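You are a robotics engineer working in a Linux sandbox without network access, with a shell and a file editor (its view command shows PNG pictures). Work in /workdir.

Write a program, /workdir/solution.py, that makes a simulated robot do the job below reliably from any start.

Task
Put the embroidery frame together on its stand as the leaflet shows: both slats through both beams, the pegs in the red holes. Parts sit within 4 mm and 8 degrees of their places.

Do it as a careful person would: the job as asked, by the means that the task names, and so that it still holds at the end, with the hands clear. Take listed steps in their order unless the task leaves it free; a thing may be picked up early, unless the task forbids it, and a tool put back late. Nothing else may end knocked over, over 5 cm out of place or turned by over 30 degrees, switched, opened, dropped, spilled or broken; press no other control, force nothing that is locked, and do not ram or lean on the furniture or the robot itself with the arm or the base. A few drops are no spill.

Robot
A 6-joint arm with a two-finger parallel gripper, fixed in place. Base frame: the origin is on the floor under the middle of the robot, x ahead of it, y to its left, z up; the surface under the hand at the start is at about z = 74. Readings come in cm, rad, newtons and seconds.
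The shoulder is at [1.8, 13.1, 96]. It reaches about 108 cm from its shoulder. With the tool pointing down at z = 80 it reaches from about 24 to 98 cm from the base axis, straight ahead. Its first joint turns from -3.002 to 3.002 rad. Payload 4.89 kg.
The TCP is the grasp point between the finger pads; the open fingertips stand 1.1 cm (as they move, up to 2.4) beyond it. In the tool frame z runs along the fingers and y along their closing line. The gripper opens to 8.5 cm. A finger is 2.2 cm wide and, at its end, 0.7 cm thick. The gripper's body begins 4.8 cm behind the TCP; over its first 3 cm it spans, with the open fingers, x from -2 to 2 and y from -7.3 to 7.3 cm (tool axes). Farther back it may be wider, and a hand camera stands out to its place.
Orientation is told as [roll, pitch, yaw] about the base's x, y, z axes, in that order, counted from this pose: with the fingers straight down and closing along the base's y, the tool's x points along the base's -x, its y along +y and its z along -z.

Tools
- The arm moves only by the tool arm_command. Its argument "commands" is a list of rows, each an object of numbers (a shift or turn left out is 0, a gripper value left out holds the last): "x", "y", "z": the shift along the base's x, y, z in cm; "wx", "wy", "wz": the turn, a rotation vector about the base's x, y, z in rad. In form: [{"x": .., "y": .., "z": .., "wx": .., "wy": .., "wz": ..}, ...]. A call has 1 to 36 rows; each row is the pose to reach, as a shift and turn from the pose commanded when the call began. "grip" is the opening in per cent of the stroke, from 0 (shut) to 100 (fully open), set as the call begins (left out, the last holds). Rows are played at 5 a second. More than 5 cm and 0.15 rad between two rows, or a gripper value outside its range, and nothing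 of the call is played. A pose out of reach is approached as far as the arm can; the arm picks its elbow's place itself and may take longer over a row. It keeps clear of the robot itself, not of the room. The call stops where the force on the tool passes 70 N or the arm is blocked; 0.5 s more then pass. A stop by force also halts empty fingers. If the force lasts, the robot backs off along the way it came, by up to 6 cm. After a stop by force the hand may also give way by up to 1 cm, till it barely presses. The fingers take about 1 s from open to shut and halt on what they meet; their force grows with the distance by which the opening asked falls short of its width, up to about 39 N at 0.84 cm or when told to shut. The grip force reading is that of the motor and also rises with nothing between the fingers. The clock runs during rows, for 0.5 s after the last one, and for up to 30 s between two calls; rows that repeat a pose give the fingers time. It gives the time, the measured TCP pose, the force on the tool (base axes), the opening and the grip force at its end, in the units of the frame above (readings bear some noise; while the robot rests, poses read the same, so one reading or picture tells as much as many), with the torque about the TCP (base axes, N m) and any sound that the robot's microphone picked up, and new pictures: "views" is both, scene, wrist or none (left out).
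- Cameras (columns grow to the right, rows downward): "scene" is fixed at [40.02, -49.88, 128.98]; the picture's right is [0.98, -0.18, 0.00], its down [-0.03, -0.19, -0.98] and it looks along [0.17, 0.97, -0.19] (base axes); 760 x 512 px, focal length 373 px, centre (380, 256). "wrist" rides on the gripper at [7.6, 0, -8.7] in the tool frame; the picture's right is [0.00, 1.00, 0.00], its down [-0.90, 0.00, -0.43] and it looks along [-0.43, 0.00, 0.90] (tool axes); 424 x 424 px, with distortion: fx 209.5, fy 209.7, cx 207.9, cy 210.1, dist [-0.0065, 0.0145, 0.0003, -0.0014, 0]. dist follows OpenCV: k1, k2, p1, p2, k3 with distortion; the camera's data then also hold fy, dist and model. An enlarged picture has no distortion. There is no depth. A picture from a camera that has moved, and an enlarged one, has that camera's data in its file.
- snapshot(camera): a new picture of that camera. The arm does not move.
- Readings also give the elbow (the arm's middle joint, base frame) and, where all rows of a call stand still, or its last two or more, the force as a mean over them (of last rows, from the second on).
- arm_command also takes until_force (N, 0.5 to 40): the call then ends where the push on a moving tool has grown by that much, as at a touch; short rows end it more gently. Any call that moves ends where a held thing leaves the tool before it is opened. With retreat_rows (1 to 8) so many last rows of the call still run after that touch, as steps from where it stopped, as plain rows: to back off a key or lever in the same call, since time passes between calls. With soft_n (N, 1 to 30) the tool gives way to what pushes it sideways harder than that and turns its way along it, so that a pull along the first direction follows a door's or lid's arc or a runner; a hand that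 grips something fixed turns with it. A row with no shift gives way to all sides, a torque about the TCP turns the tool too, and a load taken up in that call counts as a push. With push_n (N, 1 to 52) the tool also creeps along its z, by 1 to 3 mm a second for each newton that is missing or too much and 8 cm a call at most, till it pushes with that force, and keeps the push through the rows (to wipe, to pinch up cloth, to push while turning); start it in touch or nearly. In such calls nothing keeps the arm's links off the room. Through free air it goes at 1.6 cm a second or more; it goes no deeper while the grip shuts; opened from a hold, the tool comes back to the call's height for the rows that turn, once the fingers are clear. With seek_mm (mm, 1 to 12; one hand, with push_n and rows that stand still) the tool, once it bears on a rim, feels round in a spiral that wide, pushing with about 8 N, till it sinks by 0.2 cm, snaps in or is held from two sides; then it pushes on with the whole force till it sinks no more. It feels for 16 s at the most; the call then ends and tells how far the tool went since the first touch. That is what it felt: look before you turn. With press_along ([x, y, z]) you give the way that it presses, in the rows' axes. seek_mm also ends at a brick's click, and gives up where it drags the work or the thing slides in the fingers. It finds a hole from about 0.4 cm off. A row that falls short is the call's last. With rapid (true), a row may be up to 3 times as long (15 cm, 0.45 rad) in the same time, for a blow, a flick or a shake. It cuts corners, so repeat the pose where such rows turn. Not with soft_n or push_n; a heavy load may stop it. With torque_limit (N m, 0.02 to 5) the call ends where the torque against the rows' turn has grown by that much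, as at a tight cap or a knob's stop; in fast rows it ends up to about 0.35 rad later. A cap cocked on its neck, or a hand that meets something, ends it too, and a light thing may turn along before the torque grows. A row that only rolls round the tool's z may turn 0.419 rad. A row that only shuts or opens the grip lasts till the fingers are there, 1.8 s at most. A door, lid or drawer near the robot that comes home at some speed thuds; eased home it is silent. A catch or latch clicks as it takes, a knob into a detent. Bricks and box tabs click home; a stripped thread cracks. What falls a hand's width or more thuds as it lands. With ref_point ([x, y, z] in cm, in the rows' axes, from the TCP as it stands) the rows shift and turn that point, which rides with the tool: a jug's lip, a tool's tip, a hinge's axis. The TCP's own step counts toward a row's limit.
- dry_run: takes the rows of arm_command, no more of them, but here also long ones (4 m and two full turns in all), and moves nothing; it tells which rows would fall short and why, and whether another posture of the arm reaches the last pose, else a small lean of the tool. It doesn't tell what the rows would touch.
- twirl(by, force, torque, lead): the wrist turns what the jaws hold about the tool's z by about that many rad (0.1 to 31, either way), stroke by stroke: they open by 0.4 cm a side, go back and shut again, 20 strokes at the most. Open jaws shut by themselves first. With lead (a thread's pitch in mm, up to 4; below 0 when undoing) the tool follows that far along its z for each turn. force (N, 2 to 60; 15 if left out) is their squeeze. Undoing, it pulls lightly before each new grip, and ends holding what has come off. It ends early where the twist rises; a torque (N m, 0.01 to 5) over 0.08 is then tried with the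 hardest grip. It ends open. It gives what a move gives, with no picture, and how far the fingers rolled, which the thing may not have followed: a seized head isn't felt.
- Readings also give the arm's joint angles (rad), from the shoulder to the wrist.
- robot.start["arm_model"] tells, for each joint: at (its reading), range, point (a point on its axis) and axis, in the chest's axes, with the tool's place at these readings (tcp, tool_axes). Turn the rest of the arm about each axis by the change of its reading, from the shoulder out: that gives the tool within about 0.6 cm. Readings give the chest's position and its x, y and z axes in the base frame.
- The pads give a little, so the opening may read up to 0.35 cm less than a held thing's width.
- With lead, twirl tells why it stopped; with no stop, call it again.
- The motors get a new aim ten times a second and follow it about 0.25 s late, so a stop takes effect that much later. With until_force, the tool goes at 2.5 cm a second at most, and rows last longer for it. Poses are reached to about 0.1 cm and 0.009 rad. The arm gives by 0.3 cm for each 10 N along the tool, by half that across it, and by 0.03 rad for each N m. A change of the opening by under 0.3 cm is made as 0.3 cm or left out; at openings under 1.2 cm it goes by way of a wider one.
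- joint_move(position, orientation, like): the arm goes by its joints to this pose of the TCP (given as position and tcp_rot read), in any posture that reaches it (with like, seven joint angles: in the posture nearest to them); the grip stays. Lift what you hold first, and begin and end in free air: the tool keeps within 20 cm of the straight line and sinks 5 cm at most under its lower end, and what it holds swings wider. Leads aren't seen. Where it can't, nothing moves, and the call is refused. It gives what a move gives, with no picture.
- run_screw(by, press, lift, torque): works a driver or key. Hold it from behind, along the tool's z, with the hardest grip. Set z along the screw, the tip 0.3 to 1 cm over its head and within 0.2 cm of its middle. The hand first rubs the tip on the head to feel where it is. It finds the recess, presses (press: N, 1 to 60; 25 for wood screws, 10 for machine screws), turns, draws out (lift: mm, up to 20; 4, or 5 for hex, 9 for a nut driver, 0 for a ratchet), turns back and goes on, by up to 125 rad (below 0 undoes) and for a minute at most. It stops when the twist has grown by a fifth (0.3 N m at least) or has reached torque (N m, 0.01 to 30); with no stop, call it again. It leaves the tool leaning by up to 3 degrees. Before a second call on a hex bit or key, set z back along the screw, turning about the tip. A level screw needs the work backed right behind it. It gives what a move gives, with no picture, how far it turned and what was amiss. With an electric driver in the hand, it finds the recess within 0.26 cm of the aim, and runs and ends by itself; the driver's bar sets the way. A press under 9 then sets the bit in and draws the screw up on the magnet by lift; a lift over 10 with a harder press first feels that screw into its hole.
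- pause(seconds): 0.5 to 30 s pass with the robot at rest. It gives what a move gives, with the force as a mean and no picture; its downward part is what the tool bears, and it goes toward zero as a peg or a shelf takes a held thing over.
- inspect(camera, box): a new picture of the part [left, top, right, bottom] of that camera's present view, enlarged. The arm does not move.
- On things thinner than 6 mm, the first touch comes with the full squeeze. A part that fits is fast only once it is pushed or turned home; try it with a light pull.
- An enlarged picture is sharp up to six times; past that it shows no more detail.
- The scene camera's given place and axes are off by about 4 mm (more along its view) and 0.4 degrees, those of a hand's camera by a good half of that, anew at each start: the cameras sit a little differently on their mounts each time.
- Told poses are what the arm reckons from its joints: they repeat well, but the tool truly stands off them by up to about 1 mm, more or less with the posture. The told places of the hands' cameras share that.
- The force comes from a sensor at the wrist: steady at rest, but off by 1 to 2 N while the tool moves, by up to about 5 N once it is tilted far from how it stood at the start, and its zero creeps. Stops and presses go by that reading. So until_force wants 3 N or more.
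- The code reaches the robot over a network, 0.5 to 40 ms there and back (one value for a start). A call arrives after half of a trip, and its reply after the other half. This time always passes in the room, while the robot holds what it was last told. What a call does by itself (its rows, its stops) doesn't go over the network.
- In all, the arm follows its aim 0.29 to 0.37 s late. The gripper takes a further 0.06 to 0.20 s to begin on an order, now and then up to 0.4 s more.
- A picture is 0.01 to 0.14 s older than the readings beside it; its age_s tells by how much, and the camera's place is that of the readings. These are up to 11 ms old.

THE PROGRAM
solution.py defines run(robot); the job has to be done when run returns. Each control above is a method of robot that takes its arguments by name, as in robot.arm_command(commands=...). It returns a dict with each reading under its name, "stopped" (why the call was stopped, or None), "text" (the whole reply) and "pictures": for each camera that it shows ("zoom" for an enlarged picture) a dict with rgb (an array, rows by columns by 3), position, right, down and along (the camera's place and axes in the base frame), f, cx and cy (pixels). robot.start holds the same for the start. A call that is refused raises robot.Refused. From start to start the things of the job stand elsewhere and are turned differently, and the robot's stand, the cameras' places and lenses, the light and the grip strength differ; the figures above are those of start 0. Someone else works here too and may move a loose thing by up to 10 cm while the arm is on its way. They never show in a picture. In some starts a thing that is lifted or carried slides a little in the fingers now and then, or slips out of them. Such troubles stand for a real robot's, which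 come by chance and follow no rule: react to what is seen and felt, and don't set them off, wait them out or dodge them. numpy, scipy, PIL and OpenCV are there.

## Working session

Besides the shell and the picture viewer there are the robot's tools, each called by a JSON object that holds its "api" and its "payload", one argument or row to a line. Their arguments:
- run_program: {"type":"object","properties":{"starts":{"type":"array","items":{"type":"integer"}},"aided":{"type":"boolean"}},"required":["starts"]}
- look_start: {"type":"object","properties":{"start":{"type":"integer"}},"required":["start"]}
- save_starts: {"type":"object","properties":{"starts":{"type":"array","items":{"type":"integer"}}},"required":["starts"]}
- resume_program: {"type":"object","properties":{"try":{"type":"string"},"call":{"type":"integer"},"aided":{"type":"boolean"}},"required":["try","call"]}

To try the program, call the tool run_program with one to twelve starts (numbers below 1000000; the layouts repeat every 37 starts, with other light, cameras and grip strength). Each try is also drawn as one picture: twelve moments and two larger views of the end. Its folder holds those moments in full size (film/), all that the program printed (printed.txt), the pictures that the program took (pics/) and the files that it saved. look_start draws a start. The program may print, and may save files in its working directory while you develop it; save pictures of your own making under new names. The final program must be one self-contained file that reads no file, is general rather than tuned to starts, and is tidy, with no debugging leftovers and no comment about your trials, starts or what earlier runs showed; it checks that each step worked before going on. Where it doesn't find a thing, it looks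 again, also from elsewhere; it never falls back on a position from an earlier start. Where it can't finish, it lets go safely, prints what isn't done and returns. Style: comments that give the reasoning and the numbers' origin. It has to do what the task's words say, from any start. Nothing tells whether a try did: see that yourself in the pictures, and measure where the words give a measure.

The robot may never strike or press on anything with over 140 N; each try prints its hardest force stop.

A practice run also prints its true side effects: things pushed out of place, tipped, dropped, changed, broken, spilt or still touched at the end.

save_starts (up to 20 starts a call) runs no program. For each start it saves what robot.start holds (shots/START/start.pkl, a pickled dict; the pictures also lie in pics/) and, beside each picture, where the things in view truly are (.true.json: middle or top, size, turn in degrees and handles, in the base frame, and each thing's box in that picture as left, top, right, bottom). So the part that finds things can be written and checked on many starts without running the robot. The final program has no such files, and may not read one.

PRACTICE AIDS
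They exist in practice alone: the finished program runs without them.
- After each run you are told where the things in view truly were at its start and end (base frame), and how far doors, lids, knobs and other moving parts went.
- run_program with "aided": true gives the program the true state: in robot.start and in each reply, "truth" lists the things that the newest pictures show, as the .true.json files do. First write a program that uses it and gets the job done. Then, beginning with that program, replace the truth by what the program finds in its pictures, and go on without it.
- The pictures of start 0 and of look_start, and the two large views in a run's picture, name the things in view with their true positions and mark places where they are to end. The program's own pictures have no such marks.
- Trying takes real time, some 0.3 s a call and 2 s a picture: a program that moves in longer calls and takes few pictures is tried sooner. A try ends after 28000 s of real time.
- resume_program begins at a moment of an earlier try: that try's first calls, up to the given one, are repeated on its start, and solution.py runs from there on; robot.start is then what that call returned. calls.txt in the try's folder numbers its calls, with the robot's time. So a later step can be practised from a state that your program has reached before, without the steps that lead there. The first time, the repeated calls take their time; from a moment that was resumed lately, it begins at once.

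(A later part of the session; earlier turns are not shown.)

```bash
cd /workdir; cat src/30_vision.py src/35_finding.py
```

```text
# ----------------------------------------------------------------------------
# Seeing
# ----------------------------------------------------------------------------

def log_chroma(rgb):
    logs = np.log(cv2.GaussianBlur(rgb.astype(np.float32), (0, 0), 0.8) + 6)
    return logs[..., [0, 2]] - logs[..., [1]]


def classify(rgb, balance):
    """Each pixel's material, by its hue around grey, which shade hardly changes."""
    grey, table = balance
    chroma = log_chroma(rgb) - grey
    hue = np.degrees(np.arctan2(chroma[..., 1], chroma[..., 0]))
    strength = np.linalg.norm(chroma, axis=2)
    light = cv2.GaussianBlur(rgb[..., 1], (0, 0), 0.8) / table
    labels = np.full(hue.shape, OTHER, np.uint8)
    labels[(strength < 0.13) & (light > 1.25)] = WHITE
    labels[(hue < -112) & (strength > 0.09)] = GREEN
    labels[(hue > -92) & (hue < -54) & (strength > 0.17)] = WOOD
    labels[(hue >= -54) & (hue < -18) & (strength > 0.1)] = BROWN
    labels[(hue >= -54) & (hue < -40) & (strength > 0.17) & (light > 1.15)] = WOOD
    labels[(hue > -22) & (hue < 16) & (strength > 0.5)] = RED
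    labels[(hue > -34) & (hue < 0) & (strength > 0.7)] = RED    # lit by the wood beside it
    labels[(hue > 105) & (hue < 165) & (strength > 0.22)] = BLUE
    return labels


class Lens:
    """A camera's true seat and white balance, shared by all its pictures."""

    def __init__(self, seat):
        self.seat = seat
        self.balance, self.evidence = (np.zeros(2), 100.0), 0

    def weigh(self, rgb):
        """Take grey and the brightness from the green table top, till enough of it was seen."""
        chroma = log_chroma(rgb)
        green = (chroma[..., 0] < -0.1) & (chroma[..., 1] < -0.02) & (rgb[..., 1] > 35)
        if green.mean() > self.evidence and self.evidence < 0.25:
            # In any light, grey lies this far from the table's green.
            self.balance = np.median(chroma[green], axis=0) + (0.23, 0.14), np.median(rgb[green][:, 1])
            self.evidence = green.mean()


class View:
    """A picture without distortion, and the pose of what carried the camera."""

    def __init__(self, picture, lens, carrier, gap, things):
        self.lens, self.carrier = lens, carrier
        self.things = things        # whatever may hide something in it
        self.rgb = np.asarray(picture["rgb"], np.float32)
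        self.f, self.centre = picture["f"], np.array([picture["cx"], picture["cy"]])
        self.size = np.array(self.rgb.shape[1::-1])
        self.labels = classify(self.rgb, lens.balance)
        for piece in hand_pieces(gap):
            uv = self.pixels(apply(inverse(lens.seat), piece))
            outline = cv2.convexHull(np.clip(uv, -2e4, 2e4).astype(np.int32))
            cv2.fillConvexPoly(self.labels, outline, HAND)
            cv2.polylines(self.labels, [outline], True, HAND, int(0.02 * self.f))

    @property
    def camera(self):
        return self.carrier @ self.lens.seat

    @property
    def eye(self):
        return self.camera[:3, 3]

    def pixels(self, local):
        return self.centre + self.f * local[..., :2] / np.maximum(local[..., 2:], 0.5)

    def project(self, points):
        return self.pixels(apply(inverse(self.camera), points))

    def rays(self, uv):
        uv = np.atleast_2d(uv)
        return np.c_[(uv - self.centre) / self.f, np.ones(len(uv))] @ self.camera[:3, :3].T

    def on_plane(self, uv, z):
        """Where the rays of these pixels meet the level z."""
        eye, rays = self.eye, self.rays(uv)
        return eye + rays * ((z - eye[2]) / np.minimum(rays[:, 2], -1e-3))[:, None]

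    def label_at(self, uv):
        """What lies outside the picture counts as hidden by the hand."""
        ij = np.rint(uv).astype(int)
        inside = ((ij >= 0) & (ij < self.size)).all(-1)
        ij = np.clip(ij, 0, self.size - 1)
        return np.where(inside, self.labels[ij[..., 1], ij[..., 0]], HAND)


def within(outline, uv, margin=0.0):
    """Which pixels lie inside a convex outline, or less than margin outside it."""
    sides = np.roll(outline, -1, axis=0) - outline
    normals = sides[:, ::-1] * (1, -1) / (np.linalg.norm(sides, axis=1)[:, None] + 1e-9)
    return (uv @ normals.T - (outline * normals).sum(1)).max(1) < margin


def outlines(view, thing):
    """Each patch of a thing that may show, with its outline's corners in own axes and in pixels."""
    to_camera = inverse(view.camera) @ thing.pose
    from_above = inverse(to_camera)[2, 3] > thing.shape.bounds[1, 2]
    for patch in thing.shape.patches:
        points = patch.points[apply(to_camera, patch.points)[:, 2] > 1.0]
        if len(points) > 2 and (from_above or not patch.painted):
            uv = view.pixels(apply(to_camera, points))
            order = cv2.convexHull(uv.astype(np.float32), returnPoints=False)[:, 0]
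            if len(order) > 2:
                yield patch, points[order], uv[order]


def outline_samples(view, thing):
    """Points on a thing's visible outlines: (own coordinates, pixel, normal, rounding, colour)."""
    to_camera = inverse(view.camera) @ thing.pose
    others = [other for other in view.things if other is not thing]
    patches = list(outlines(view, thing))
    # No edge shows against the same colour: other patches of the thing, or a slat's rings.
    alike = patches + [outline for other in others if thing.shape is PEG and other.shape is SLAT
                       for outline in outlines(view, other)]
    samples = []
    for patch, points, uv in patches:
        sides = np.roll(uv, -1, axis=0) - uv
        lengths = np.linalg.norm(sides, axis=1) + 1e-9
        ends = np.cumsum(lengths)
        along = np.arange(0.5, ends[-1], np.clip(ends[-1] / 60, 2.0, 6.0))
        side = np.searchsorted(ends, along)
        share = (1 - (ends[side] - along) / lengths[side])[:, None]
        # Even steps in the picture are even steps of 1 / depth.
        nearness = 1 / apply(to_camera, points)[:, 2:]
        a, b = (1 - share) * nearness[side], share * np.roll(nearness, -1, axis=0)[side]
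        own = (a * points[side] + b * np.roll(points, -1, axis=0)[side]) / (a + b)
        normal = (sides[:, ::-1] * (1, -1) / lengths[:, None])[side]
        rounding = patch.rounding * view.f * (a + b)[:, 0]
        at = uv[side] + share * sides[side] + normal * rounding[:, None]
        keep = np.all([view.label_at(at + k * normal) != HAND for k in (-4, 4)], axis=0)
        for other, _, other_uv in alike:
            if other is not patch and other.colour == patch.colour:
                margin = 3 if other.painted else other.rounding * view.f * nearness.mean()
                keep &= ~within(other_uv, at + 2 * normal, margin)
        inside, outside = (view.eye + view.rays(at + k * normal) / (a + b) for k in (-3, 3))
        for other in others:
            entry = other.entry(view.eye, outside)
            keep &= np.minimum(entry, other.entry(view.eye, inside)) > 0.99
            keep &= np.isinf(entry) | (other.shape.colour != patch.colour)
        # Seen at a glancing angle, the flat end of a peg's head mirrors what is behind it.
        if thing.shape is PEG and 0 < -unit(inverse(to_camera)[:3, 3] + PEG_HEAD * EX)[0] < 0.5:
            keep &= own[:, 0] > 0.1 - PEG_HEAD
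        samples.append((own[keep], at[keep], normal[keep], rounding[keep], np.full(keep.sum(), patch.colour)))
    return [np.concatenate(column) for column in zip(*samples)]


def find_edges(view, at, normal, colour, reach):
    """For each outline sample, how many pixels out its colour truly ends; NaN if nowhere near."""
    half = int(np.ceil(reach)) + 6
    steps = np.arange(-half, half + 1)
    labels = view.label_at(at[:, None] + steps[:, None] * normal[:, None])
    # At a glancing angle the brown varnish mirrors the table and turns the hue of wood.
    alike = (labels == colour[:, None]) | ((labels == WOOD) & (colour[:, None] == BROWN))
    own, foreign = np.cumsum(alike, axis=1), np.cumsum(~alike & (labels != HAND), axis=1)
    # Three pixels of the colour on the inner side, three of another on the outer.
    k = np.arange(4, len(steps) - 4)
    quality = own[:, k] - own[:, k - 3] + foreign[:, k + 3] - foreign[:, k]
    best = np.argmax(quality - 1.5 * np.abs(steps[k]) / half, axis=1)
    found = quality[np.arange(len(at)), best] >= 5
    rough = steps[k][best] + 0.5
    # The steepest change from the inner to the outer colour places the edge within a pixel.
    fine = np.arange(-5, 5.01, 0.5)
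    tangent = normal[:, ::-1] * (1, -1)
    line = at[:, None] + (rough[:, None] + fine)[..., None] * normal[:, None]
    profile = sum(cv2.remap(view.rgb, (line + s * tangent[:, None]).astype(np.float32), None,
                            cv2.INTER_LINEAR, borderMode=cv2.BORDER_REPLICATE) for s in (-1, 0, 1))
    change = profile[:, -6:-2].mean(1) - profile[:, 2:6].mean(1)
    slope = gaussian_filter1d(np.einsum("nsc,nc->ns", profile, change), 1.4, axis=1, order=1)
    peak = 5 + np.argmax(slope[:, 5:-5], axis=1)
    before, top, after = (slope[np.arange(len(at)), peak + s] for s in (-1, 0, 1))
    found &= (top >= before) & (top >= after)
    offset = rough + fine[peak] + 0.25 * (before - after) / np.minimum(before - 2 * top + after, -1e-9)
    return np.where(found & (np.abs(offset) < reach + 1), offset, np.nan)


class Edges:
    """The edges of one thing found in one view, and how they change with its pose."""

    def __init__(self, view, thing, reach):
        self.view, self.thing = view, thing
        self.own, self.kinds, self.found = np.zeros((0, 3)), np.zeros(0, int), np.zeros(0, bool)
        self.scale = view.f / np.linalg.norm(thing.position - view.eye)  # pixels a cm
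        samples = outline_samples(view, thing)
        if samples and len(samples[0]):
            own, at, normal, rounding, colour = samples
            self.scale = view.f / np.median(apply(inverse(view.camera) @ thing.pose, own)[:, 2])
            offset = find_edges(view, at, normal, colour, max(reach * self.scale, 1.5))
            self.found = ok = ~np.isnan(offset)
            self.own, self.normal = own[ok], normal[ok]
            self.seen = ((at * normal).sum(1) + offset - rounding)[ok]
            # Ends are short but tell as much as sides do, so they are kept apart.
            along = view.project(apply(thing.pose, own + 0.1 * EX)) - view.project(apply(thing.pose, own))
            is_end = np.abs((along * normal).sum(1)) > 0.6 * np.linalg.norm(along, axis=1)
            self.kinds = 2 * colour + is_end

    def matches(self):
        """For each outline sample, whether the picture has an edge right there."""
        close = self.found.copy()
        if close.any():
            close[self.found] = np.abs(self.misfit()[0]) < max(0.06 * self.scale, 1.2)
        return close

    def misfit(self):
        """Pixels off, and their change with a nudge of the thing and of the camera."""
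        to_camera = inverse(self.view.camera) @ self.thing.pose
        local = apply(to_camera, self.own)
        off = (self.view.pixels(local) * self.normal).sum(1) - self.seen
        pull = np.c_[self.normal, -(self.normal * local[:, :2]).sum(1) / local[:, 2]]
        pull *= self.view.f / local[:, 2:]
        own_pull = pull @ to_camera[:3, :3]
        return off, np.c_[own_pull, np.cross(self.own, own_pull)], -np.c_[pull, np.cross(local, pull)]


def fit(things, views, slack, reaches=(0.6, 0.3, 0.15, 0.1), lens=None):
    """Move things till their outlines match the views; gives the share of outline that does.

    slack tells how far each of a thing's six freedoms is expected to be off, and the
    reaches how far (cm) an edge is looked for in each round. With a lens, that
    camera's seat is adjusted as well.
    """
    starts = [thing.pose for thing in things] + ([CAMERA] if lens else [])
    # The hand's camera is said to be off by some 2.5 mm and 0.25 degrees.
    stiffness = 1 / np.r_[np.tile(slack, len(things)), [0.25] * 3 + [0.004] * 3 if lens else []] ** 2
    for reach in reaches:
        edges = [(k, Edges(view, thing, reach)) for k, thing in enumerate(things) for view in views]
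        for _ in range(4):
            now = [thing.pose for thing in things] + ([lens.seat] if lens else [])
            moved = [inverse(a) @ b for a, b in zip(starts, now)]
            normal = np.diag(stiffness)
            right = -stiffness * np.concatenate([np.r_[m[:3, 3], rotvec(m)] for m in moved])
            for k, found in edges:
                if len(found.own):
                    off, by_thing, by_camera = found.misfit()
                    rows = np.zeros((len(off), len(stiffness)))
                    rows[:, 6 * k:6 * k + 6] = by_thing
                    if lens:
                        rows[:, -6:] = by_camera
                    # Neighbouring samples err alike, so each counts as good to a pixel only.
                    weights = 1 / (1 + (off / max(0.25 * reach * found.scale, 0.5)) ** 2)
                    normal += rows.T @ (rows * weights[:, None])
                    right -= rows.T @ (weights * off)
            step = np.linalg.solve(normal, right).reshape(-1, 6)
            for thing, change in zip(things, step):
                thing.pose = nudged(thing.pose, change)
            if lens:
                lens.seat = nudged(lens.seat, step[-1])
    kinds = np.concatenate([found.kinds for _, found in edges])
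    matches = np.concatenate([found.matches() for _, found in edges])
    groups = [matches[kinds == kind] for kind in set(kinds)]
    weights = [min(len(group), 8) for group in groups]
    return sum(w * group.mean() for w, group in zip(weights, groups)) / max(sum(weights), 12)


# ----------------------------------------------------------------------------
# Finding things
# ----------------------------------------------------------------------------

# How far a pose may be off (shifts, then turns, in the thing's own axes).
RESTING = (1.0, 1.0, 1e-3, 1e-4, 1e-4, 0.2)     # it lies level on something known
STANDING = (1e-3, 1.0, 1.0, 1e-4, 1e-4, 1e-4)   # a peg on one of its ends
ANYHOW = (1.0, 1.0, 1.0, 0.05, 0.1, 0.2)
ROUGHLY = (1.5, 0.8, 0.4, 0.2, 0.1)             # reaches for a first guess
LIKELY, SURE = 0.45, 0.65                       # shares of an outline that match

# The table is mapped in cells of 1 cm, all round what the arm reaches.
MAP_HALF = 140
MAP_CELLS = np.stack(np.meshgrid(*[np.arange(-MAP_HALF, MAP_HALF + 1.0)] * 2, indexing="ij"), axis=2)


def from_above(views, z):
    """The map of what shows at the level z, each cell from the nearest view that has it."""
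    points = np.dstack([MAP_CELLS, np.full(MAP_CELLS.shape[:2], z)])
    labels, nearest = np.full(points.shape[:2], HAND), np.full(points.shape[:2], np.inf)
    for view in views:
        seen, away = view.label_at(view.project(points)), np.linalg.norm(points - view.eye, axis=2)
        better = (seen != HAND) & (away < nearest)
        labels[better], nearest[better] = seen[better], away[better]
    return labels


def best_rectangle(evidence, inner, outer):
    """The pose at which a rectangle is fullest of evidence and its rim emptiest; and the score.

    Evidence runs from -1 to 1, and so does the score.
    """
    best = (-np.inf, None)
    offsets = MAP_CELLS[MAP_HALF - 28:MAP_HALF + 29, MAP_HALF - 28:MAP_HALF + 29]
    symmetric = inner[1][0] == -inner[1][1]
    for yaw in np.radians(np.arange(0, 180 if symmetric else 360, 4)):
        own = offsets @ rot(yaw * UP)[:2, :2]
        inside, around = (np.all((own > np.array(box)[:, 0]) & (own < np.array(box)[:, 1]), axis=2)
                          for box in (inner, outer))
        rim = around & ~inside
        score = cv2.filter2D(evidence.astype(np.float32), -1, (inside / inside.sum() - rim / rim.sum()) / 2)
        cell = np.unravel_index(score.argmax(), score.shape)
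        if score[cell] > best[0]:
            best = (score[cell], flat_pose((*MAP_CELLS[cell], TABLE_Z), yaw))
    return best


def find_fixtures(views):
    """The leaflet, stand, slat rest and peg block, as far as the views show them."""
    found = []
    for shape, colour, level in ((LEAFLET, WHITE, 0), (STAND, BROWN, 2), (REST, BROWN, 1), (BLOCK, BROWN, 2)):
        labels = from_above(views, TABLE_Z + level)
        evidence = (labels == colour) * 1.0 - (labels == GREEN)
        if shape is LEAFLET:    # only its lower edge is at the table's level
            inner, outer = ((-20.6, 20.6), (0, 3)), ((-33, 33), (-2, 3))
        else:
            inner = shape.bounds.T[:2]
            outer = inner + (-2, 2)
            evidence += 0.5 * (labels == WOOD) * (shape is not BLOCK)     # parts may lie on it
        cells = np.c_[MAP_CELLS[evidence > 0], np.full((evidence > 0).sum(), TABLE_Z + level)]
        explained = [np.isfinite(thing.entry(view.eye, cells)) for thing in found for view in views]
        evidence[evidence > 0] *= ~np.any(explained, axis=0)
        score, place = best_rectangle(evidence, inner, outer)
        if score > 0.5:
            found.append(Thing(shape, place))
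            fit(found[-1:], views, RESTING, ROUGHLY)
    return found


def blobs(view, colour, known):
    """The patches of a colour, but for those on known things (the leaflet has red and blue too)."""
    count, index, stats, _ = cv2.connectedComponentsWithStats((view.labels == colour).astype(np.uint8))
    for k in np.flatnonzero(stats[1:, cv2.CC_STAT_AREA] >= 8) + 1:
        blob = np.argwhere(index == k)[:, ::-1]
        ground = view.on_plane(blob[::1 + len(blob) // 50], TABLE_Z)
        explained = [np.isfinite(thing.entry(view.eye, ground)) for thing in known
                     if thing.shape is LEAFLET or colour == thing.shape.patches[-1].colour]
        if np.mean(np.any(explained, axis=0)) < 0.8:
            yield blob


def footprint(view, blob, z):
    """Middle, bearing, length and width of a blob, if it lies at the level z."""
    middle, sides, angle = cv2.minAreaRect(view.on_plane(blob, z)[:, :2].astype(np.float32))
    return np.array([*middle, z]), np.radians(angle + 90 * (sides[1] > sides[0])), max(sides), min(sides)


def ends_of(blob):
    """The two ends of a long blob's middle line."""
    middle, sides, angle = cv2.minAreaRect(blob.astype(np.float32))
    half = max(sides) / 2 * heading(np.radians(angle + 90 * (sides[1] > sides[0])))[:2]
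    return np.array([middle - half, middle + half])


def ground_under(points, known):
    """The height of whatever is topmost at each of these points."""
    sky = points.mean(0) + 1e4 * UP
    points = points * (1, 1, 0) + TABLE_Z * UP
    return sky[2] + (TABLE_Z - sky[2]) * np.min([np.ones(len(points))] + [t.entry(sky, points) for t in known], axis=0)


def level_pose(view, uv, floor, shape):
    """The pose of a bar whose top is centred on the line between two pixels, lying level on a floor."""
    a, b = view.on_plane(uv, TABLE_Z + floor + 2 * shape.bounds[1, 2])
    return flat_pose((a + b) / 2 - shape.bounds[1, 2] * UP, bearing(b - a))


def leaning_poses(view, uv, shape, known, on_top=True, end=0):
    """The same for a bar that lies across other things, with its middle as low as they let it.

    The pixels may be on its middle line instead, and may show only the piece at one end (-1 or 1).
    """
    length, half_width, half_height = shape.bounds[1]
    x, slopes, places = np.linspace(-length, length, 41), np.linspace(-0.35, 0.35, 141), []
    for floor in (0, 3, 7):
        levels = np.full(2, TABLE_Z + floor + half_height)
        for _ in range(3):
            a, b = view.on_plane(uv, levels + half_height * on_top)
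            along = heading(bearing(b - a))
            middle = (a + b) / 2 - end * (length - np.linalg.norm(b - a) / 2) * along
            ground = np.max([ground_under(middle + np.outer(x, along) + k * half_width * np.cross(UP, along), known)
                             for k in (-0.6, 0.6)], axis=0)
            heights = (ground - slopes[:, None] * x).max(1) + half_height
            k = np.argmin(heights + 0.01 * np.abs(slopes))
            levels = heights[k] + slopes[k] * (np.array([a, b]) - middle) @ along
        place = flat_pose((*middle[:2], heights[k]), bearing(along)) @ pose(rotation=rot(-np.arctan(slopes[k]) * EY))
        if all(distance(place, other) > 0.5 for other in places):
            places.append(place)
    return [(place, RESTING) for place in places if abs(place[2, 0]) < 0.003] + [(place, ANYHOW) for place in places]


def beam_guesses(view, known):
    """A beam is known by its blue strip, 12 by 2 cm."""
    for blob in blobs(view, BLUE, known):
        _, _, length, width = footprint(view, blob, TABLE_Z + 3.1)
        if 9 < length < 17 and length > 3 * width:
            yield BEAM, ([(level_pose(view, ends_of(blob), floor, BEAM), RESTING) for floor in (0, CRADLE_FLOOR)]
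                         + leaning_poses(view, ends_of(blob), BEAM, known))


def is_ring(view, blob):
    """A slat's red ring has wood on two opposite sides."""
    middle, _, length, _ = footprint(view, blob, TABLE_Z + 2.7)
    wood = view.label_at(view.project(middle + circle(1.7, 24))) == WOOD
    return length < 3.0 and (wood[:12] & wood[12:]).sum() >= 2


def slat_guesses(view, known):
    """A slat is known by two red rings with wood between them."""
    rings = [blob.mean(0) for blob in blobs(view, RED, known) if is_ring(view, blob)]
    for pair in itertools.combinations(rings, 2):
        a, b = view.on_plane(pair, TABLE_Z + 2.7)
        between = view.label_at(np.linspace(*pair, 30)[3:-3])
        if 11 < np.linalg.norm(a - b) < 16.5 and (between == WOOD).mean() > 0.6:
            floors = (REST.bounds[1, 2], BEAM_TOP, 0, SLOT_FLOOR)
            yield SLAT, ([(level_pose(view, pair, floor, SLAT), RESTING) for floor in floors]
                         + leaning_poses(view, pair, SLAT, known))


def upright(position):
    """The pose of a peg that stands pin down."""
    return pose(position, np.c_[-UP, EY, EX])


def peg_guesses(view, known):
    """Any other red blob of about its size may be a peg, lying either way or standing in the block."""
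    for blob in blobs(view, RED, known):
        if is_ring(view, blob):
            continue
        sight = np.linspace(*view.on_plane([blob.mean(0)] * 2, np.array([TABLE_Z, TABLE_Z + 5])), 10)
        supports = [thing.shape for thing in known
                    if thing.shape in (STAND, REST, BLOCK) and thing.gap_to(sight).min() < 0.5]
        guesses = []
        for floor in {0} | {shape.boxes[0, 2, 1] for shape in supports}:
            middle, yaw, length, _ = footprint(view, blob, TABLE_Z + floor + PEG_RADIUS)
            if 1.2 < length < 7:
                # The shoulder is 0.7 cm from the middle of the whole peg, whose thin pin may not show.
                ahead = np.clip(PEG_HEAD - length / 2, 0.7, 1.5)
                guesses += [(flat_pose(middle + ahead * heading(way), way), RESTING) for way in (yaw, yaw + np.pi)]
                if floor and BLOCK in supports:
                    middle = footprint(view, blob, TABLE_Z + floor + PEG_HEAD / 2)[0]
                    guesses.append((upright(middle - PEG_HEAD / 2 * UP), STANDING))
        yield PEG, guesses


def lies_soundly(part, known):
    """Whether a part is borne by the table or by known things, and is not sunk into them."""
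    underside = part.spine() - part.shape.bounds[1, 2] * UP
    gaps = np.min([underside[:, 2] - TABLE_Z] + [thing.gap_to(underside) for thing in known], axis=0)
    return gaps.min() < 0.6 and (gaps < -0.35).mean() < 0.3


def best_of(view, shape, guesses):
    """The guess that fits best, with its slack and its share of matching outline."""
    best = None
    for place, slack in guesses:
        part = Thing(shape, place, slack)
        part.share = fit([part], [view], slack, ROUGHLY[shape is PEG:])
        # A free pose fits a little better than a resting one even where the part does rest.
        part.share -= 0.08 * (slack is ANYHOW) + 0.2 * (shape is not PEG and not lies_soundly(part, view.things))
        part.sharpness = view.f / np.linalg.norm(part.position - view.eye)
        if best is None or part.share > best.share:
            best = part
        if best.share > 0.9 and shape is not PEG:
            break
    return best


def find_parts(view, known, least=LIKELY):
    """The beams, slats and pegs that a view shows beside the known things."""
    found = []
    for guesser in (beam_guesses, slat_guesses, peg_guesses):
        view.things = known + found
        for shape, guesses in guesser(view, view.things):
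            part = best_of(view, shape, guesses)
            if part and part.share > (least if shape is PEG else LIKELY):
                found.append(part)
    view.things = known + found
    return found


def find_peg_anyhow(peg, views):
    """For a peg that does not lie as guessed: the height at which all views show red, then its direction."""
    uv = views[0].project(apply(peg.pose, -PEG_HEAD / 2 * EX))
    sight = views[0].on_plane([uv] * 50, TABLE_Z + np.linspace(0.3, 9, 50))
    red = sum(view.label_at(view.project(sight)) == RED for view in views)
    head, best = sight[red == red.max()].mean(0), (peg.share, peg.pose, peg.slack)
    for yaw, dip in itertools.product(np.arange(8) * np.pi / 4, (0, 0.7, -0.7, 1.4, -1.4)):
        peg.pose = pose(head, rot(yaw * UP) @ rot(dip * EY)) @ pose(PEG_HEAD / 2 * EX)
        share = fit([peg], views, (1.0, 1.0, 1.0, 1e-4, 0.5, 0.5), ROUGHLY[1:]) - 0.05
        if share > best[0]:
            best = (share, peg.pose, ANYHOW)
    peg.share, peg.pose, peg.slack = best


def blue_on_side(views, beam, side):
    """How much of the strip shows on one side of a toppled beam."""
    line = apply(beam.pose, np.linspace((-5, side * BEAM_HALF[1], 0), (5, side * BEAM_HALF[1], 0), 20))
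    return max((view.label_at(view.project(line)) == BLUE).mean() for view in views
               if side * apply(inverse(beam.pose), view.eye)[1] > 0 or view is views[0])


def find_by_wood(view, known, kinds):
    """Bars of these kinds that show neither strip nor rings, found as long patches of stray wood."""
    stray = np.isin(view.labels, (WOOD, BLUE, RED)).astype(np.uint8)
    for thing in known:
        for patch, _, uv in outlines(view, thing):
            if patch.colour != BROWN:
                corner_pixels = np.clip(uv, -2e4, 2e4).astype(np.int32)
                cv2.fillConvexPoly(stray, corner_pixels, 0)
                cv2.polylines(stray, [corner_pixels], True, 0, 5)
    # Where brown borders on green, a thin line of mixed pixels has the hue of wood.
    count, index, stats, _ = cv2.connectedComponentsWithStats(cv2.morphologyEx(stray, cv2.MORPH_OPEN, np.ones((3, 3))))
    view.things, found = known, []
    for k in np.flatnonzero(stats[1:, cv2.CC_STAT_AREA] >= 50) + 1:
        blob = np.argwhere(index == k)[:, ::-1]
        _, _, length, width = footprint(view, blob, TABLE_Z + 2)
        if 11 < length < 40 and length > 2.5 * width:
            ends = (0,) if length > 31 else (-1, 1)
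            parts = [best_of(view, shape, [guess for end in ends for guess in
                                           leaning_poses(view, ends_of(blob), shape, known, False, end)])
                     for shape in (TOPPLED_BEAM, SLAT_ON_EDGE, SLAT) if RIGHTED.get(shape, shape) in kinds]
            found += [part for part in [max(parts, key=lambda part: part.share)] if part.share > LIKELY]
    return found
```

```bash
cd /workdir; cat src/40_arm.py src/50_bench.py
```

```text
# ----------------------------------------------------------------------------
# The arm
# ----------------------------------------------------------------------------

# Sizes and joint ranges are those that robot.start["arm_model"] tells.
SHOULDER = np.array([6.0, 0.0, 96.0])   # on the first joint's axis
ARM_LENGTH = 42.5 + 39.2
ARM_FOLDED = 14.0
SIDE_OFFSET = 13.4
WRIST_LINK = 10.0
HAND_LENGTH = 24.2
ROLL_RANGE = 2.98                       # of the last joint's 3.054
DOWN = np.diag([-1.0, 1.0, -1.0])       # the tool's axes at roll = pitch = yaw = 0

MAX_ROWS = 36
ROW_TURN = 0.12                         # a row may turn by 0.15 rad and shift by 5 cm
# Paces in cm a row. A stop comes a good row late, and the arm takes 7 N for each
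# mm of that, so where a touch is expected it creeps.
BRISK, GUARDED, CREEP = 4.0, 0.5, 0.12
TOUCH = 4.0                             # N; clear of the sensor's 1 to 2 N of drift


class Trouble(Exception):
    """A step did not go as expected. The job looks again and goes on from what it sees."""


class Posture:
    """How the arm stands for a pose of the tool."""

    def __init__(self, tool):
        fingers = tool[:3, 2]
        wrist = tool[:3, 3] - HAND_LENGTH * fingers
        radius = max(np.hypot(*(wrist - SHOULDER)[:2]), SIDE_OFFSET)
        side = heading(bearing(wrist - SHOULDER) - np.arcsin(SIDE_OFFSET / radius) + np.pi / 2)
        link = unit(np.cross(fingers, side))
        knee = wrist - WRIST_LINK * link
        forearm = knee - SIDE_OFFSET * side
        stretch = np.linalg.norm(forearm - SHOULDER)
        self.roll = np.arctan2(np.cross(tool[:3, 0], link) @ fingers, -link @ tool[:3, 0])
        self.spare = min(ARM_LENGTH - stretch, stretch - 2 * ARM_FOLDED, 50 * (ROLL_RANGE - abs(self.roll)))
        joints = [wrist, (wrist + knee) / 2, knee, (knee + forearm) / 2, forearm]
        self.balls = np.c_[joints, np.full(len(joints), 6.0)]


def round_base(tool):
    """A pose as radius, bearing, height, lean (two numbers) and spin about the fingers.

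    Even steps of these swing the arm round its base, and never past the last joint's stop.
    """
    out = tool[:3, 3] - SHOULDER
    rotation = rot(-bearing(out) * UP) @ tool[:3, :3]
    lean = turn_between(-UP, rotation[:, 2])
    roll = Posture(tool).roll
    spin = wrapped(bearing((lean.T @ rotation @ DOWN)[:, 0]) + roll) - roll
    return np.r_[np.hypot(*out[:2]), bearing(out), tool[2, 3], rotvec(lean)[:2], spin]


def from_base(radius, angle, height, lean_x, lean_y, spin):
    position = SHOULDER + radius * heading(angle) + (height - SHOULDER[2]) * UP
    return pose(position, rot(angle * UP) @ rot((lean_x, lean_y, 0)) @ rot(spin * UP) @ DOWN)


def swing(a, b):
    """Poses a row apart, between two given by round_base."""
    change = np.abs(b - a)
    length = np.linalg.norm([change[0], change[1] * max(a[0], b[0]), change[2]])
    turn = np.hypot(*change[3:5]) + change[1] + change[5]
    count = int(np.ceil(max(length / BRISK, turn / ROW_TURN)))
    return [from_base(*(a + (b - a) * (k + 1) / count)) for k in range(count)]


def straight(a, b, pace):
    turn = rotvec(b[:3, :3] @ a[:3, :3].T)
    count = max(1, int(np.ceil(max(distance(a, b) / pace, np.linalg.norm(turn) * 15 / pace))))
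    return [pose(a[:3, 3] + s * (b[:3, 3] - a[:3, 3]), rot(s * turn) @ a[:3, :3])
            for s in np.arange(1, count + 1) / count]


class Arm:
    """Moves the tool, keeps track of what it holds, and takes pictures."""

    def __init__(self, robot):
        self.robot, self.lens = robot, Lens(CAMERA)
        self.held = self.in_hand = None
        self.opening = FULL_GAP     # how wide the fingers were last opened
        self.note(robot.start)
        self.aim = self.pose        # the pose last commanded, which rows count from

    def note(self, reply):
        rotation = Rotation.from_euler("xyz", reply["tcp_rot"]).as_matrix() @ DOWN
        self.pose, self.gap = pose(reply["position"], rotation), reply["finger_gap"]
        if self.held:
            self.held.pose = self.pose @ self.in_hand

    def follow(self, poses, gap=None, **options):
        """Go through these poses; False if a touch or anything else ended it early."""
        poses = poses + (poses[-1:] or [self.aim])      # the tool lags by a row or two
        if gap is not None:
            options["grip"] = float(np.clip(100 * gap / 8.5, 0, 100))
            self.opening = gap or self.opening
        for first in range(0, len(poses), MAX_ROWS):
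            batch, gap_before = poses[first:first + MAX_ROWS], self.gap
            moves = [np.r_[p[:3, 3] - self.aim[:3, 3], rotvec(p[:3, :3] @ self.aim[:3, :3].T)] for p in batch]
            rows = [dict(zip(("x", "y", "z", "wx", "wy", "wz"), move.tolist())) for move in moves]
            reply = self.robot.arm_command(commands=rows, **options)
            self.note(reply)
            self.aim = batch[-1]
            cut_short = reply["stopped"] or distance(self.pose, self.aim) > 0.6
            if cut_short:
                kept_turn = angle_between(self.pose, self.aim) < 0.012
                self.aim = pose(self.pose[:3, 3], (self.aim if kept_turn else self.pose)[:3, :3])
            if self.held and self.gap < gap_before - 0.5:
                name, self.held = self.held.shape.name, None
                raise Trouble(f"the {name} slipped out of the fingers")
            if cut_short:
                return False
        return True

    def feel(self, goal, pace=GUARDED, force=TOUCH, gap=None):
        """A straight move that ends at a touch; True if nothing was met."""
        if gap is None and distance(self.aim, goal) < 0.02 and angle_between(self.aim, goal) < 0.001:
            return True
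        # At speed the sensor now and then tells of a touch in free air; a true one comes again.
        return any(self.follow(straight(self.aim, goal, pace), gap, until_force=force)
                   for _ in range(1 + (pace >= GUARDED)))

    def set_gap(self, gap):
        self.follow([self.aim], gap)

    def picture(self, things, target=None, radius=None):
        """The hand camera's view without distortion: all of it, or a ball enlarged."""
        size = 424      # pixels; the focal length is about half of that
        centre, half = np.full(2, size / 2), size / 2
        if target is not None:
            x, y, depth = apply(inverse(self.pose @ self.lens.seat), target)
            half = np.clip(size / 2 * radius / depth, size / 12 + 1, size / 2)
            centre = np.clip(centre + size / 2 * np.array([x, y]) / depth, half, size - half)
        box = np.r_[centre - half, centre + half].round().astype(int).tolist()
        picture = self.robot.inspect(camera="wrist", box=box)["pictures"]["zoom"]
        self.lens.weigh(picture["rgb"])
        return View(picture, self.lens, self.pose, self.gap, things)


# ----------------------------------------------------------------------------
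# The bench: where things are, and where there is room
# ----------------------------------------------------------------------------

HEADROOM = TABLE_Z + 10.5       # above the finished frame (9 cm) and whatever lies about
ROBOT_BODY = Thing(Shape("robot", BLOCK.patches, [((-25, 22), (-25, 25), (0, 115))]), pose())

# A place in the frame is a shape, an end of the stand (x) and a side of it (y).
PLACES = ([(BEAM, 0, side) for side in (-1, 1)] + [(SLAT, end, 0) for end in (-1, 1)]
          + [(PEG, end, side) for end in (-1, 1) for side in (-1, 1)])


def bulk(gap, shape=None, in_hand=None):
    """Balls in the tool's axes for the hand, and for a part in it."""
    hand = hand_balls(round(min(gap, FULL_GAP), 1))
    if shape is None:
        return hand
    return np.vstack([hand, np.c_[apply(in_hand, shape.filling), np.zeros(len(shape.filling))]])


def lowest(tool, balls):
    return (apply(tool, balls[:, :3])[:, 2] - balls[:, 3]).min()


def above(tool, balls):
    """The pose straight above at which the hand is clear of all low things."""
    return shifted(tool, max(HEADROOM - lowest(tool, balls), 0) * UP)


def depth_in(hull, points):
    """How far inside an outline on the table each point lies."""
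    return -(points[:, :2] @ hull.equations[:, :2].T + hull.equations[:, 2]).max(1)


def coincide(a, b):
    """Whether two things take up so much of the same room that they have to be one."""
    return np.mean(a.gap_to(b.spine()) < 0.4) > 0.3


def is_gone(view, part):
    """Whether a view shows a part's place, but not the part."""
    points = part.spine()
    labels = view.label_at(view.project(points))
    shown = labels != HAND
    for other in view.things:
        shown &= other.entry(view.eye, points) > 1
    colours = [patch.colour for patch in part.shape.patches]
    return shown.mean() > 0.6 and np.isin(labels[shown], colours).mean() < 0.4


class Bench:
    def __init__(self):
        self.fixtures, self.loose = [], []
        self.fitted = {}                # the part in each filled place
        self.green = np.zeros(MAP_CELLS.shape[:2], np.uint8)
        self.table = self.fence = None
        self.misses = []                # poses of the tool that were tried in vain
        self.seeking = False            # for a peg that has got lost

    @property
    def settled(self):
        return self.fixtures + list(self.fitted.values())

    @property
    def things(self):
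        return self.settled + self.loose

    @property
    def stand(self):
        return next((thing for thing in self.fixtures if thing.shape is STAND), None)

    def map_table(self, views):
        """Note where bare table shows. Walls may stand right behind it, so the arm keeps over it."""
        bare = (from_above(views, TABLE_Z) == GREEN).astype(np.uint8)
        self.green |= cv2.morphologyEx(bare, cv2.MORPH_OPEN, np.ones((5, 5)))
        self.table = ConvexHull(MAP_CELLS[self.green > 0])
        self.fence = ConvexHull(np.vstack([self.table.points[self.table.vertices], (SHOULDER + circle(50))[:, :2]]))

    def study(self, views):
        self.map_table(views)
        found = find_fixtures(views)
        for thing in found:     # the stand's x is counted away from the robot
            if thing.shape is STAND and thing.axis @ (thing.position - SHOULDER) < 0:
                thing.pose = reversed_ends(thing.pose)
        self.fixtures = list({thing.shape: thing for thing in self.fixtures + found}.values())
        for view in views:
            self.note_parts(view)
        for view in views:
            self.note_strays(view)

    def in_reach(self, part):
        away = np.hypot(*(part.position - SHOULDER)[:2])
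        return depth_in(self.table, part.spine()).max() > -3 and away < ARM_LENGTH + HAND_LENGTH + 5

    def is_missing(self, kind):
        known = sum(thing.kind is kind and thing.share > SURE for thing in self.things)
        return known < sum(place[0] is kind for place in PLACES)

    def note_strays(self, view):
        """While a bar is missing, look for one that lies on the wrong side."""
        missing = [kind for kind in (BEAM, SLAT) if self.is_missing(kind)]
        if missing:
            for part in filter(self.in_reach, find_by_wood(view, self.things, missing)):
                self.loose = [old for old in self.loose if not coincide(old, part) or old.share > part.share]
                if not any(coincide(old, part) for old in self.things):
                    self.loose.append(part)
        view.things = self.things

    def note_parts(self, view):
        """Bring the loose parts up to date with a view; gives those that it shows."""
        # While a peg is sought, anything red of about its size is worth a nearer look.
        found = list(filter(self.in_reach, find_parts(view, self.settled, 0.15 if self.seeking else LIKELY)))
        kept, stale = [], []
        for old in self.loose:
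            twins = [new for new in found if coincide(old, new)]
            if not twins and not is_gone(view, old):
                kept.append(old)
            elif len(twins) == 1 and distance(old.pose, twins[0].pose) < 3 and (
                    old.share * old.sharpness > twins[0].share * twins[0].sharpness) and (
                    distance(old.pose, twins[0].pose) < 0.8 or old.shape is PEG and old.share > twins[0].share):
                kept.append(old)        # it has not moved, and was seen better before
                stale += twins
        self.loose = kept + [part for part in found if part not in stale]
        return found

    def goal(self, place):
        """The pose of the part in a place, from what carries it as that truly lies."""
        shape, end, side = place
        if shape is BEAM:
            return self.stand.pose @ pose((0, side * CRADLE_Y, CRADLE_FLOOR + BEAM_HALF[2]))
        if shape is SLAT:
            a, b = (apply(self.pose_in((BEAM, 0, k)), end * SLOT_X * EX) for k in (-1, 1))
            return flat_pose((a + b) / 2, bearing(b - a))
        return self.pose_in((SLAT, end, 0)) @ upright((side * RING_X, 0, SLAT_HALF[2]))

    def pose_in(self, place):
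        return self.fitted[place].pose if place in self.fitted else self.goal(place)

    def sits_in(self, part, place):
        """The task allows 4 mm. Till it is pegged, a slat has to leave its red holes free of the beams."""
        pegged = any((PEG, place[1], side) in self.fitted for side in (-1, 1))
        off = apply(inverse(self.goal(place)), part.spine()) - apply(inverse(part.pose), part.spine())
        return np.linalg.norm(off, axis=1).max() < 0.35 and (part.shape is not SLAT or pegged or abs(off[0, 0]) < 0.27)

    def review(self, views):
        """Note which places the views show filled; gives the parts that have left theirs.

        Beams carry slats and slats carry pegs, so each kind is judged only once the one before is complete.
        """
        amiss = {}
        for shape in (BEAM, SLAT, PEG):
            places = [place for place in PLACES if place[0] is shape]
            for place in places:
                goal = self.goal(place)
                part = Thing(shape, goal, ANYHOW)
                others = [thing for thing in self.things if thing.kind is not shape or not coincide(thing, part)]
                for view in views:
                    view.things = others
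                part.share = fit([part], views, ANYHOW)
                if part.share > SURE and self.sits_in(part, place):
                    # Its height being as it should be, it is measured best as resting there.
                    part.pose, part.slack = goal, STANDING if shape is PEG else RESTING
                    fit([part], views, part.slack)
                    self.fitted[place] = part
                    self.loose = [thing for thing in self.loose if thing in others]
                elif place in self.fitted:
                    amiss[place] = part
            if amiss or not all(place in self.fitted for place in places):
                break
        return amiss

    def slot_of(self, part):
        """The place to which a bar is tied: a slat by the slot it is in, a beam by slats in it; or None."""
        for place in PLACES[:4]:
            if place[0] is part.shape and place not in self.fitted:
                line = apply(inverse(self.goal(place)), part.spine())
                off = np.hypot(*line[:, 1:].T)
                if part.shape is BEAM and any(other[0] is SLAT for other in self.fitted) and off.max() < 3:
                    return place
                if part.shape is SLAT and ((np.abs(np.abs(line[:, 0]) - CRADLE_Y) < BEAM_HALF[1]) & (off < 0.8)).any():
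                    return place
        return None

    def hindrances(self, part, place):
        """Loose parts to be moved first: those that lie on this one, and pegs that it would come to hide."""
        shadow = Thing(place[0], shifted(self.goal(place), -CRADLE_FLOOR * UP))
        for other in self.loose:
            spine = other.spine()
            lies_on = part.gap_to(spine - (other.shape.bounds[1, 2] + 0.4) * UP).min() < 0 < part.gap_to(spine).min()
            if lies_on or other.shape is PEG and place[0] is not PEG and shadow.gap_to(spine).min() < 4:
                yield other

    def is_covered(self, part):
        """Whether the frame reaches over a peg, so that lifting that would lift the frame."""
        if part.shape is not PEG or abs(part.axis[2]) > 0.8:
            return False
        column = (apply(part.pose, PEG.filling) + np.arange(1.6, 8, 0.6)[:, None, None] * UP).reshape(-1, 3)
        return any(thing.gap_to(column).min() < -0.1 for thing in self.fitted.values())

    def failures_at(self, tool):
        return sum(distance(tool, other) < 1.5 and angle_between(tool, other) < 0.2 for other in self.misses)

    def gaps(self, points, without=(), horizon=9.0):
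        """Each point's distance from the nearest thing or wall, as far as the horizon."""
        gaps = np.minimum(horizon, depth_in(self.fence, points))
        for thing in self.things + [ROBOT_BODY]:
            if thing not in without:
                own = apply(inverse(thing.pose), points)
                near = ((own > thing.shape.bounds[0] - horizon) & (own < thing.shape.bounds[1] + horizon)).all(1)
                # The leaflet is thin card and only roughly measured: it gets a wider berth.
                gaps[near] = np.minimum(gaps[near], thing.gap_to(points[near]) - 1.0 * (thing.shape is LEAFLET))
        return gaps

    def room(self, tool, balls, without=(), spare=0.5):
        """The least distance of hand and wrist from anything; -1 if they cannot be there."""
        posture = Posture(tool)
        if posture.spare < spare or min(lowest(tool, balls), lowest(pose(), posture.balls)) < TABLE_Z:
            return -1.0
        return min((self.gaps(apply(tool, balls[:, :3]), without, 7.5) - balls[:, 3]).min(),
                   (self.gaps(posture.balls[:, :3], without) - posture.balls[:, 3]).min())

    def room_along(self, tools, balls, without=(), least=0.0):
        """The least room at these poses; it is not looked into further once there is too little."""
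        room = np.inf
        for tool in tools:
            room = min(room, self.room(tool, balls, without))
            if room < least:
                return -1.0
        return room

    def room_down(self, tool, balls, without=(), least=0.0):
        """The least room on the way straight down to a pose, in steps no thicker than a slat."""
        return self.room_along([tool] + straight(tool, above(tool, balls), 0.8), balls, without, least)

    def route(self, start, goal, balls):
        """A free way between two poses above the low things: direct, higher, or drawn in; or None."""
        a, b = round_base(start), round_base(goal)
        spare = min(0.7, Posture(start).spare, Posture(goal).spare) - 0.2
        margin = min(1.1, self.room(start, balls, (), spare), self.room(goal, balls, (), spare)) - 0.1
        detours = [[np.r_[min(p[0], radius), p[1], max(a[2], b[2]) + rise, p[3:]] for p in (a, b)]
                   for rise in (0, 6, 14, 24) for radius in (110, 88, 80, 68, 55)]
        for detour in [[]] + detours:
            stops = [a] + detour + [b]
            path = [tool for leg in zip(stops, stops[1:]) for tool in swing(*leg)]
            if all(lowest(tool, balls) > HEADROOM - 0.5 and self.room(tool, balls, (), spare) > margin for tool in path):
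                return path
        return None

    def free_spots(self, part):
        """Where a part can be laid by: a slat across the beams, else on bare table in easy reach."""
        if part.shape is SLAT and all((BEAM, 0, side) in self.fitted for side in (-1, 1)):
            for x, way in itertools.product((0, -3, 3), (-1, 1)):
                yield self.stand.pose @ flat_pose((x, 0, BEAM_TOP + SLAT_HALF[2]), way * np.pi / 2)
        margin = 5.0    # for the fingers, and for a peg that rolls a little
        bare = cv2.erode(self.green, np.ones((7, 7)))
        # A bar that lies on the wrong side is set on its lower edge, well past its tipping point.
        _, half_width, half_height = part.shape.bounds[1]
        roll = np.arctan2(half_width, half_height) + 0.2 if part.shape in RIGHTED else 0.0
        level = TABLE_Z + half_width * np.sin(roll) + half_height * np.cos(roll)
        spots = [SHOULDER + radius * heading(angle) + (level - SHOULDER[2]) * UP
                 for radius in range(52, 86, 4) for angle in np.arange(-np.pi, np.pi, 0.06)]
        for spot in sorted(spots, key=lambda spot: np.linalg.norm(spot - part.position)):
            for turn in (0.6, -0.6, 1.2, -1.2, 1.9, -1.9, 2.6, -2.6):
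                place = pose(spot, rot((bearing(spot - SHOULDER) + turn) * UP) @ rot(roll * EX))
                line = Thing(part.shape, place).spine()
                cells = np.rint(line[:, :2]).astype(int) + MAP_HALF
                if (bare[cells[:, 0], cells[:, 1]].all() and self.gaps(line, [part]).min() > margin
                        and min(self.stand.gap_to(line).min(), depth_in(self.table, line).min()) > 2 * margin):
                    yield place
```

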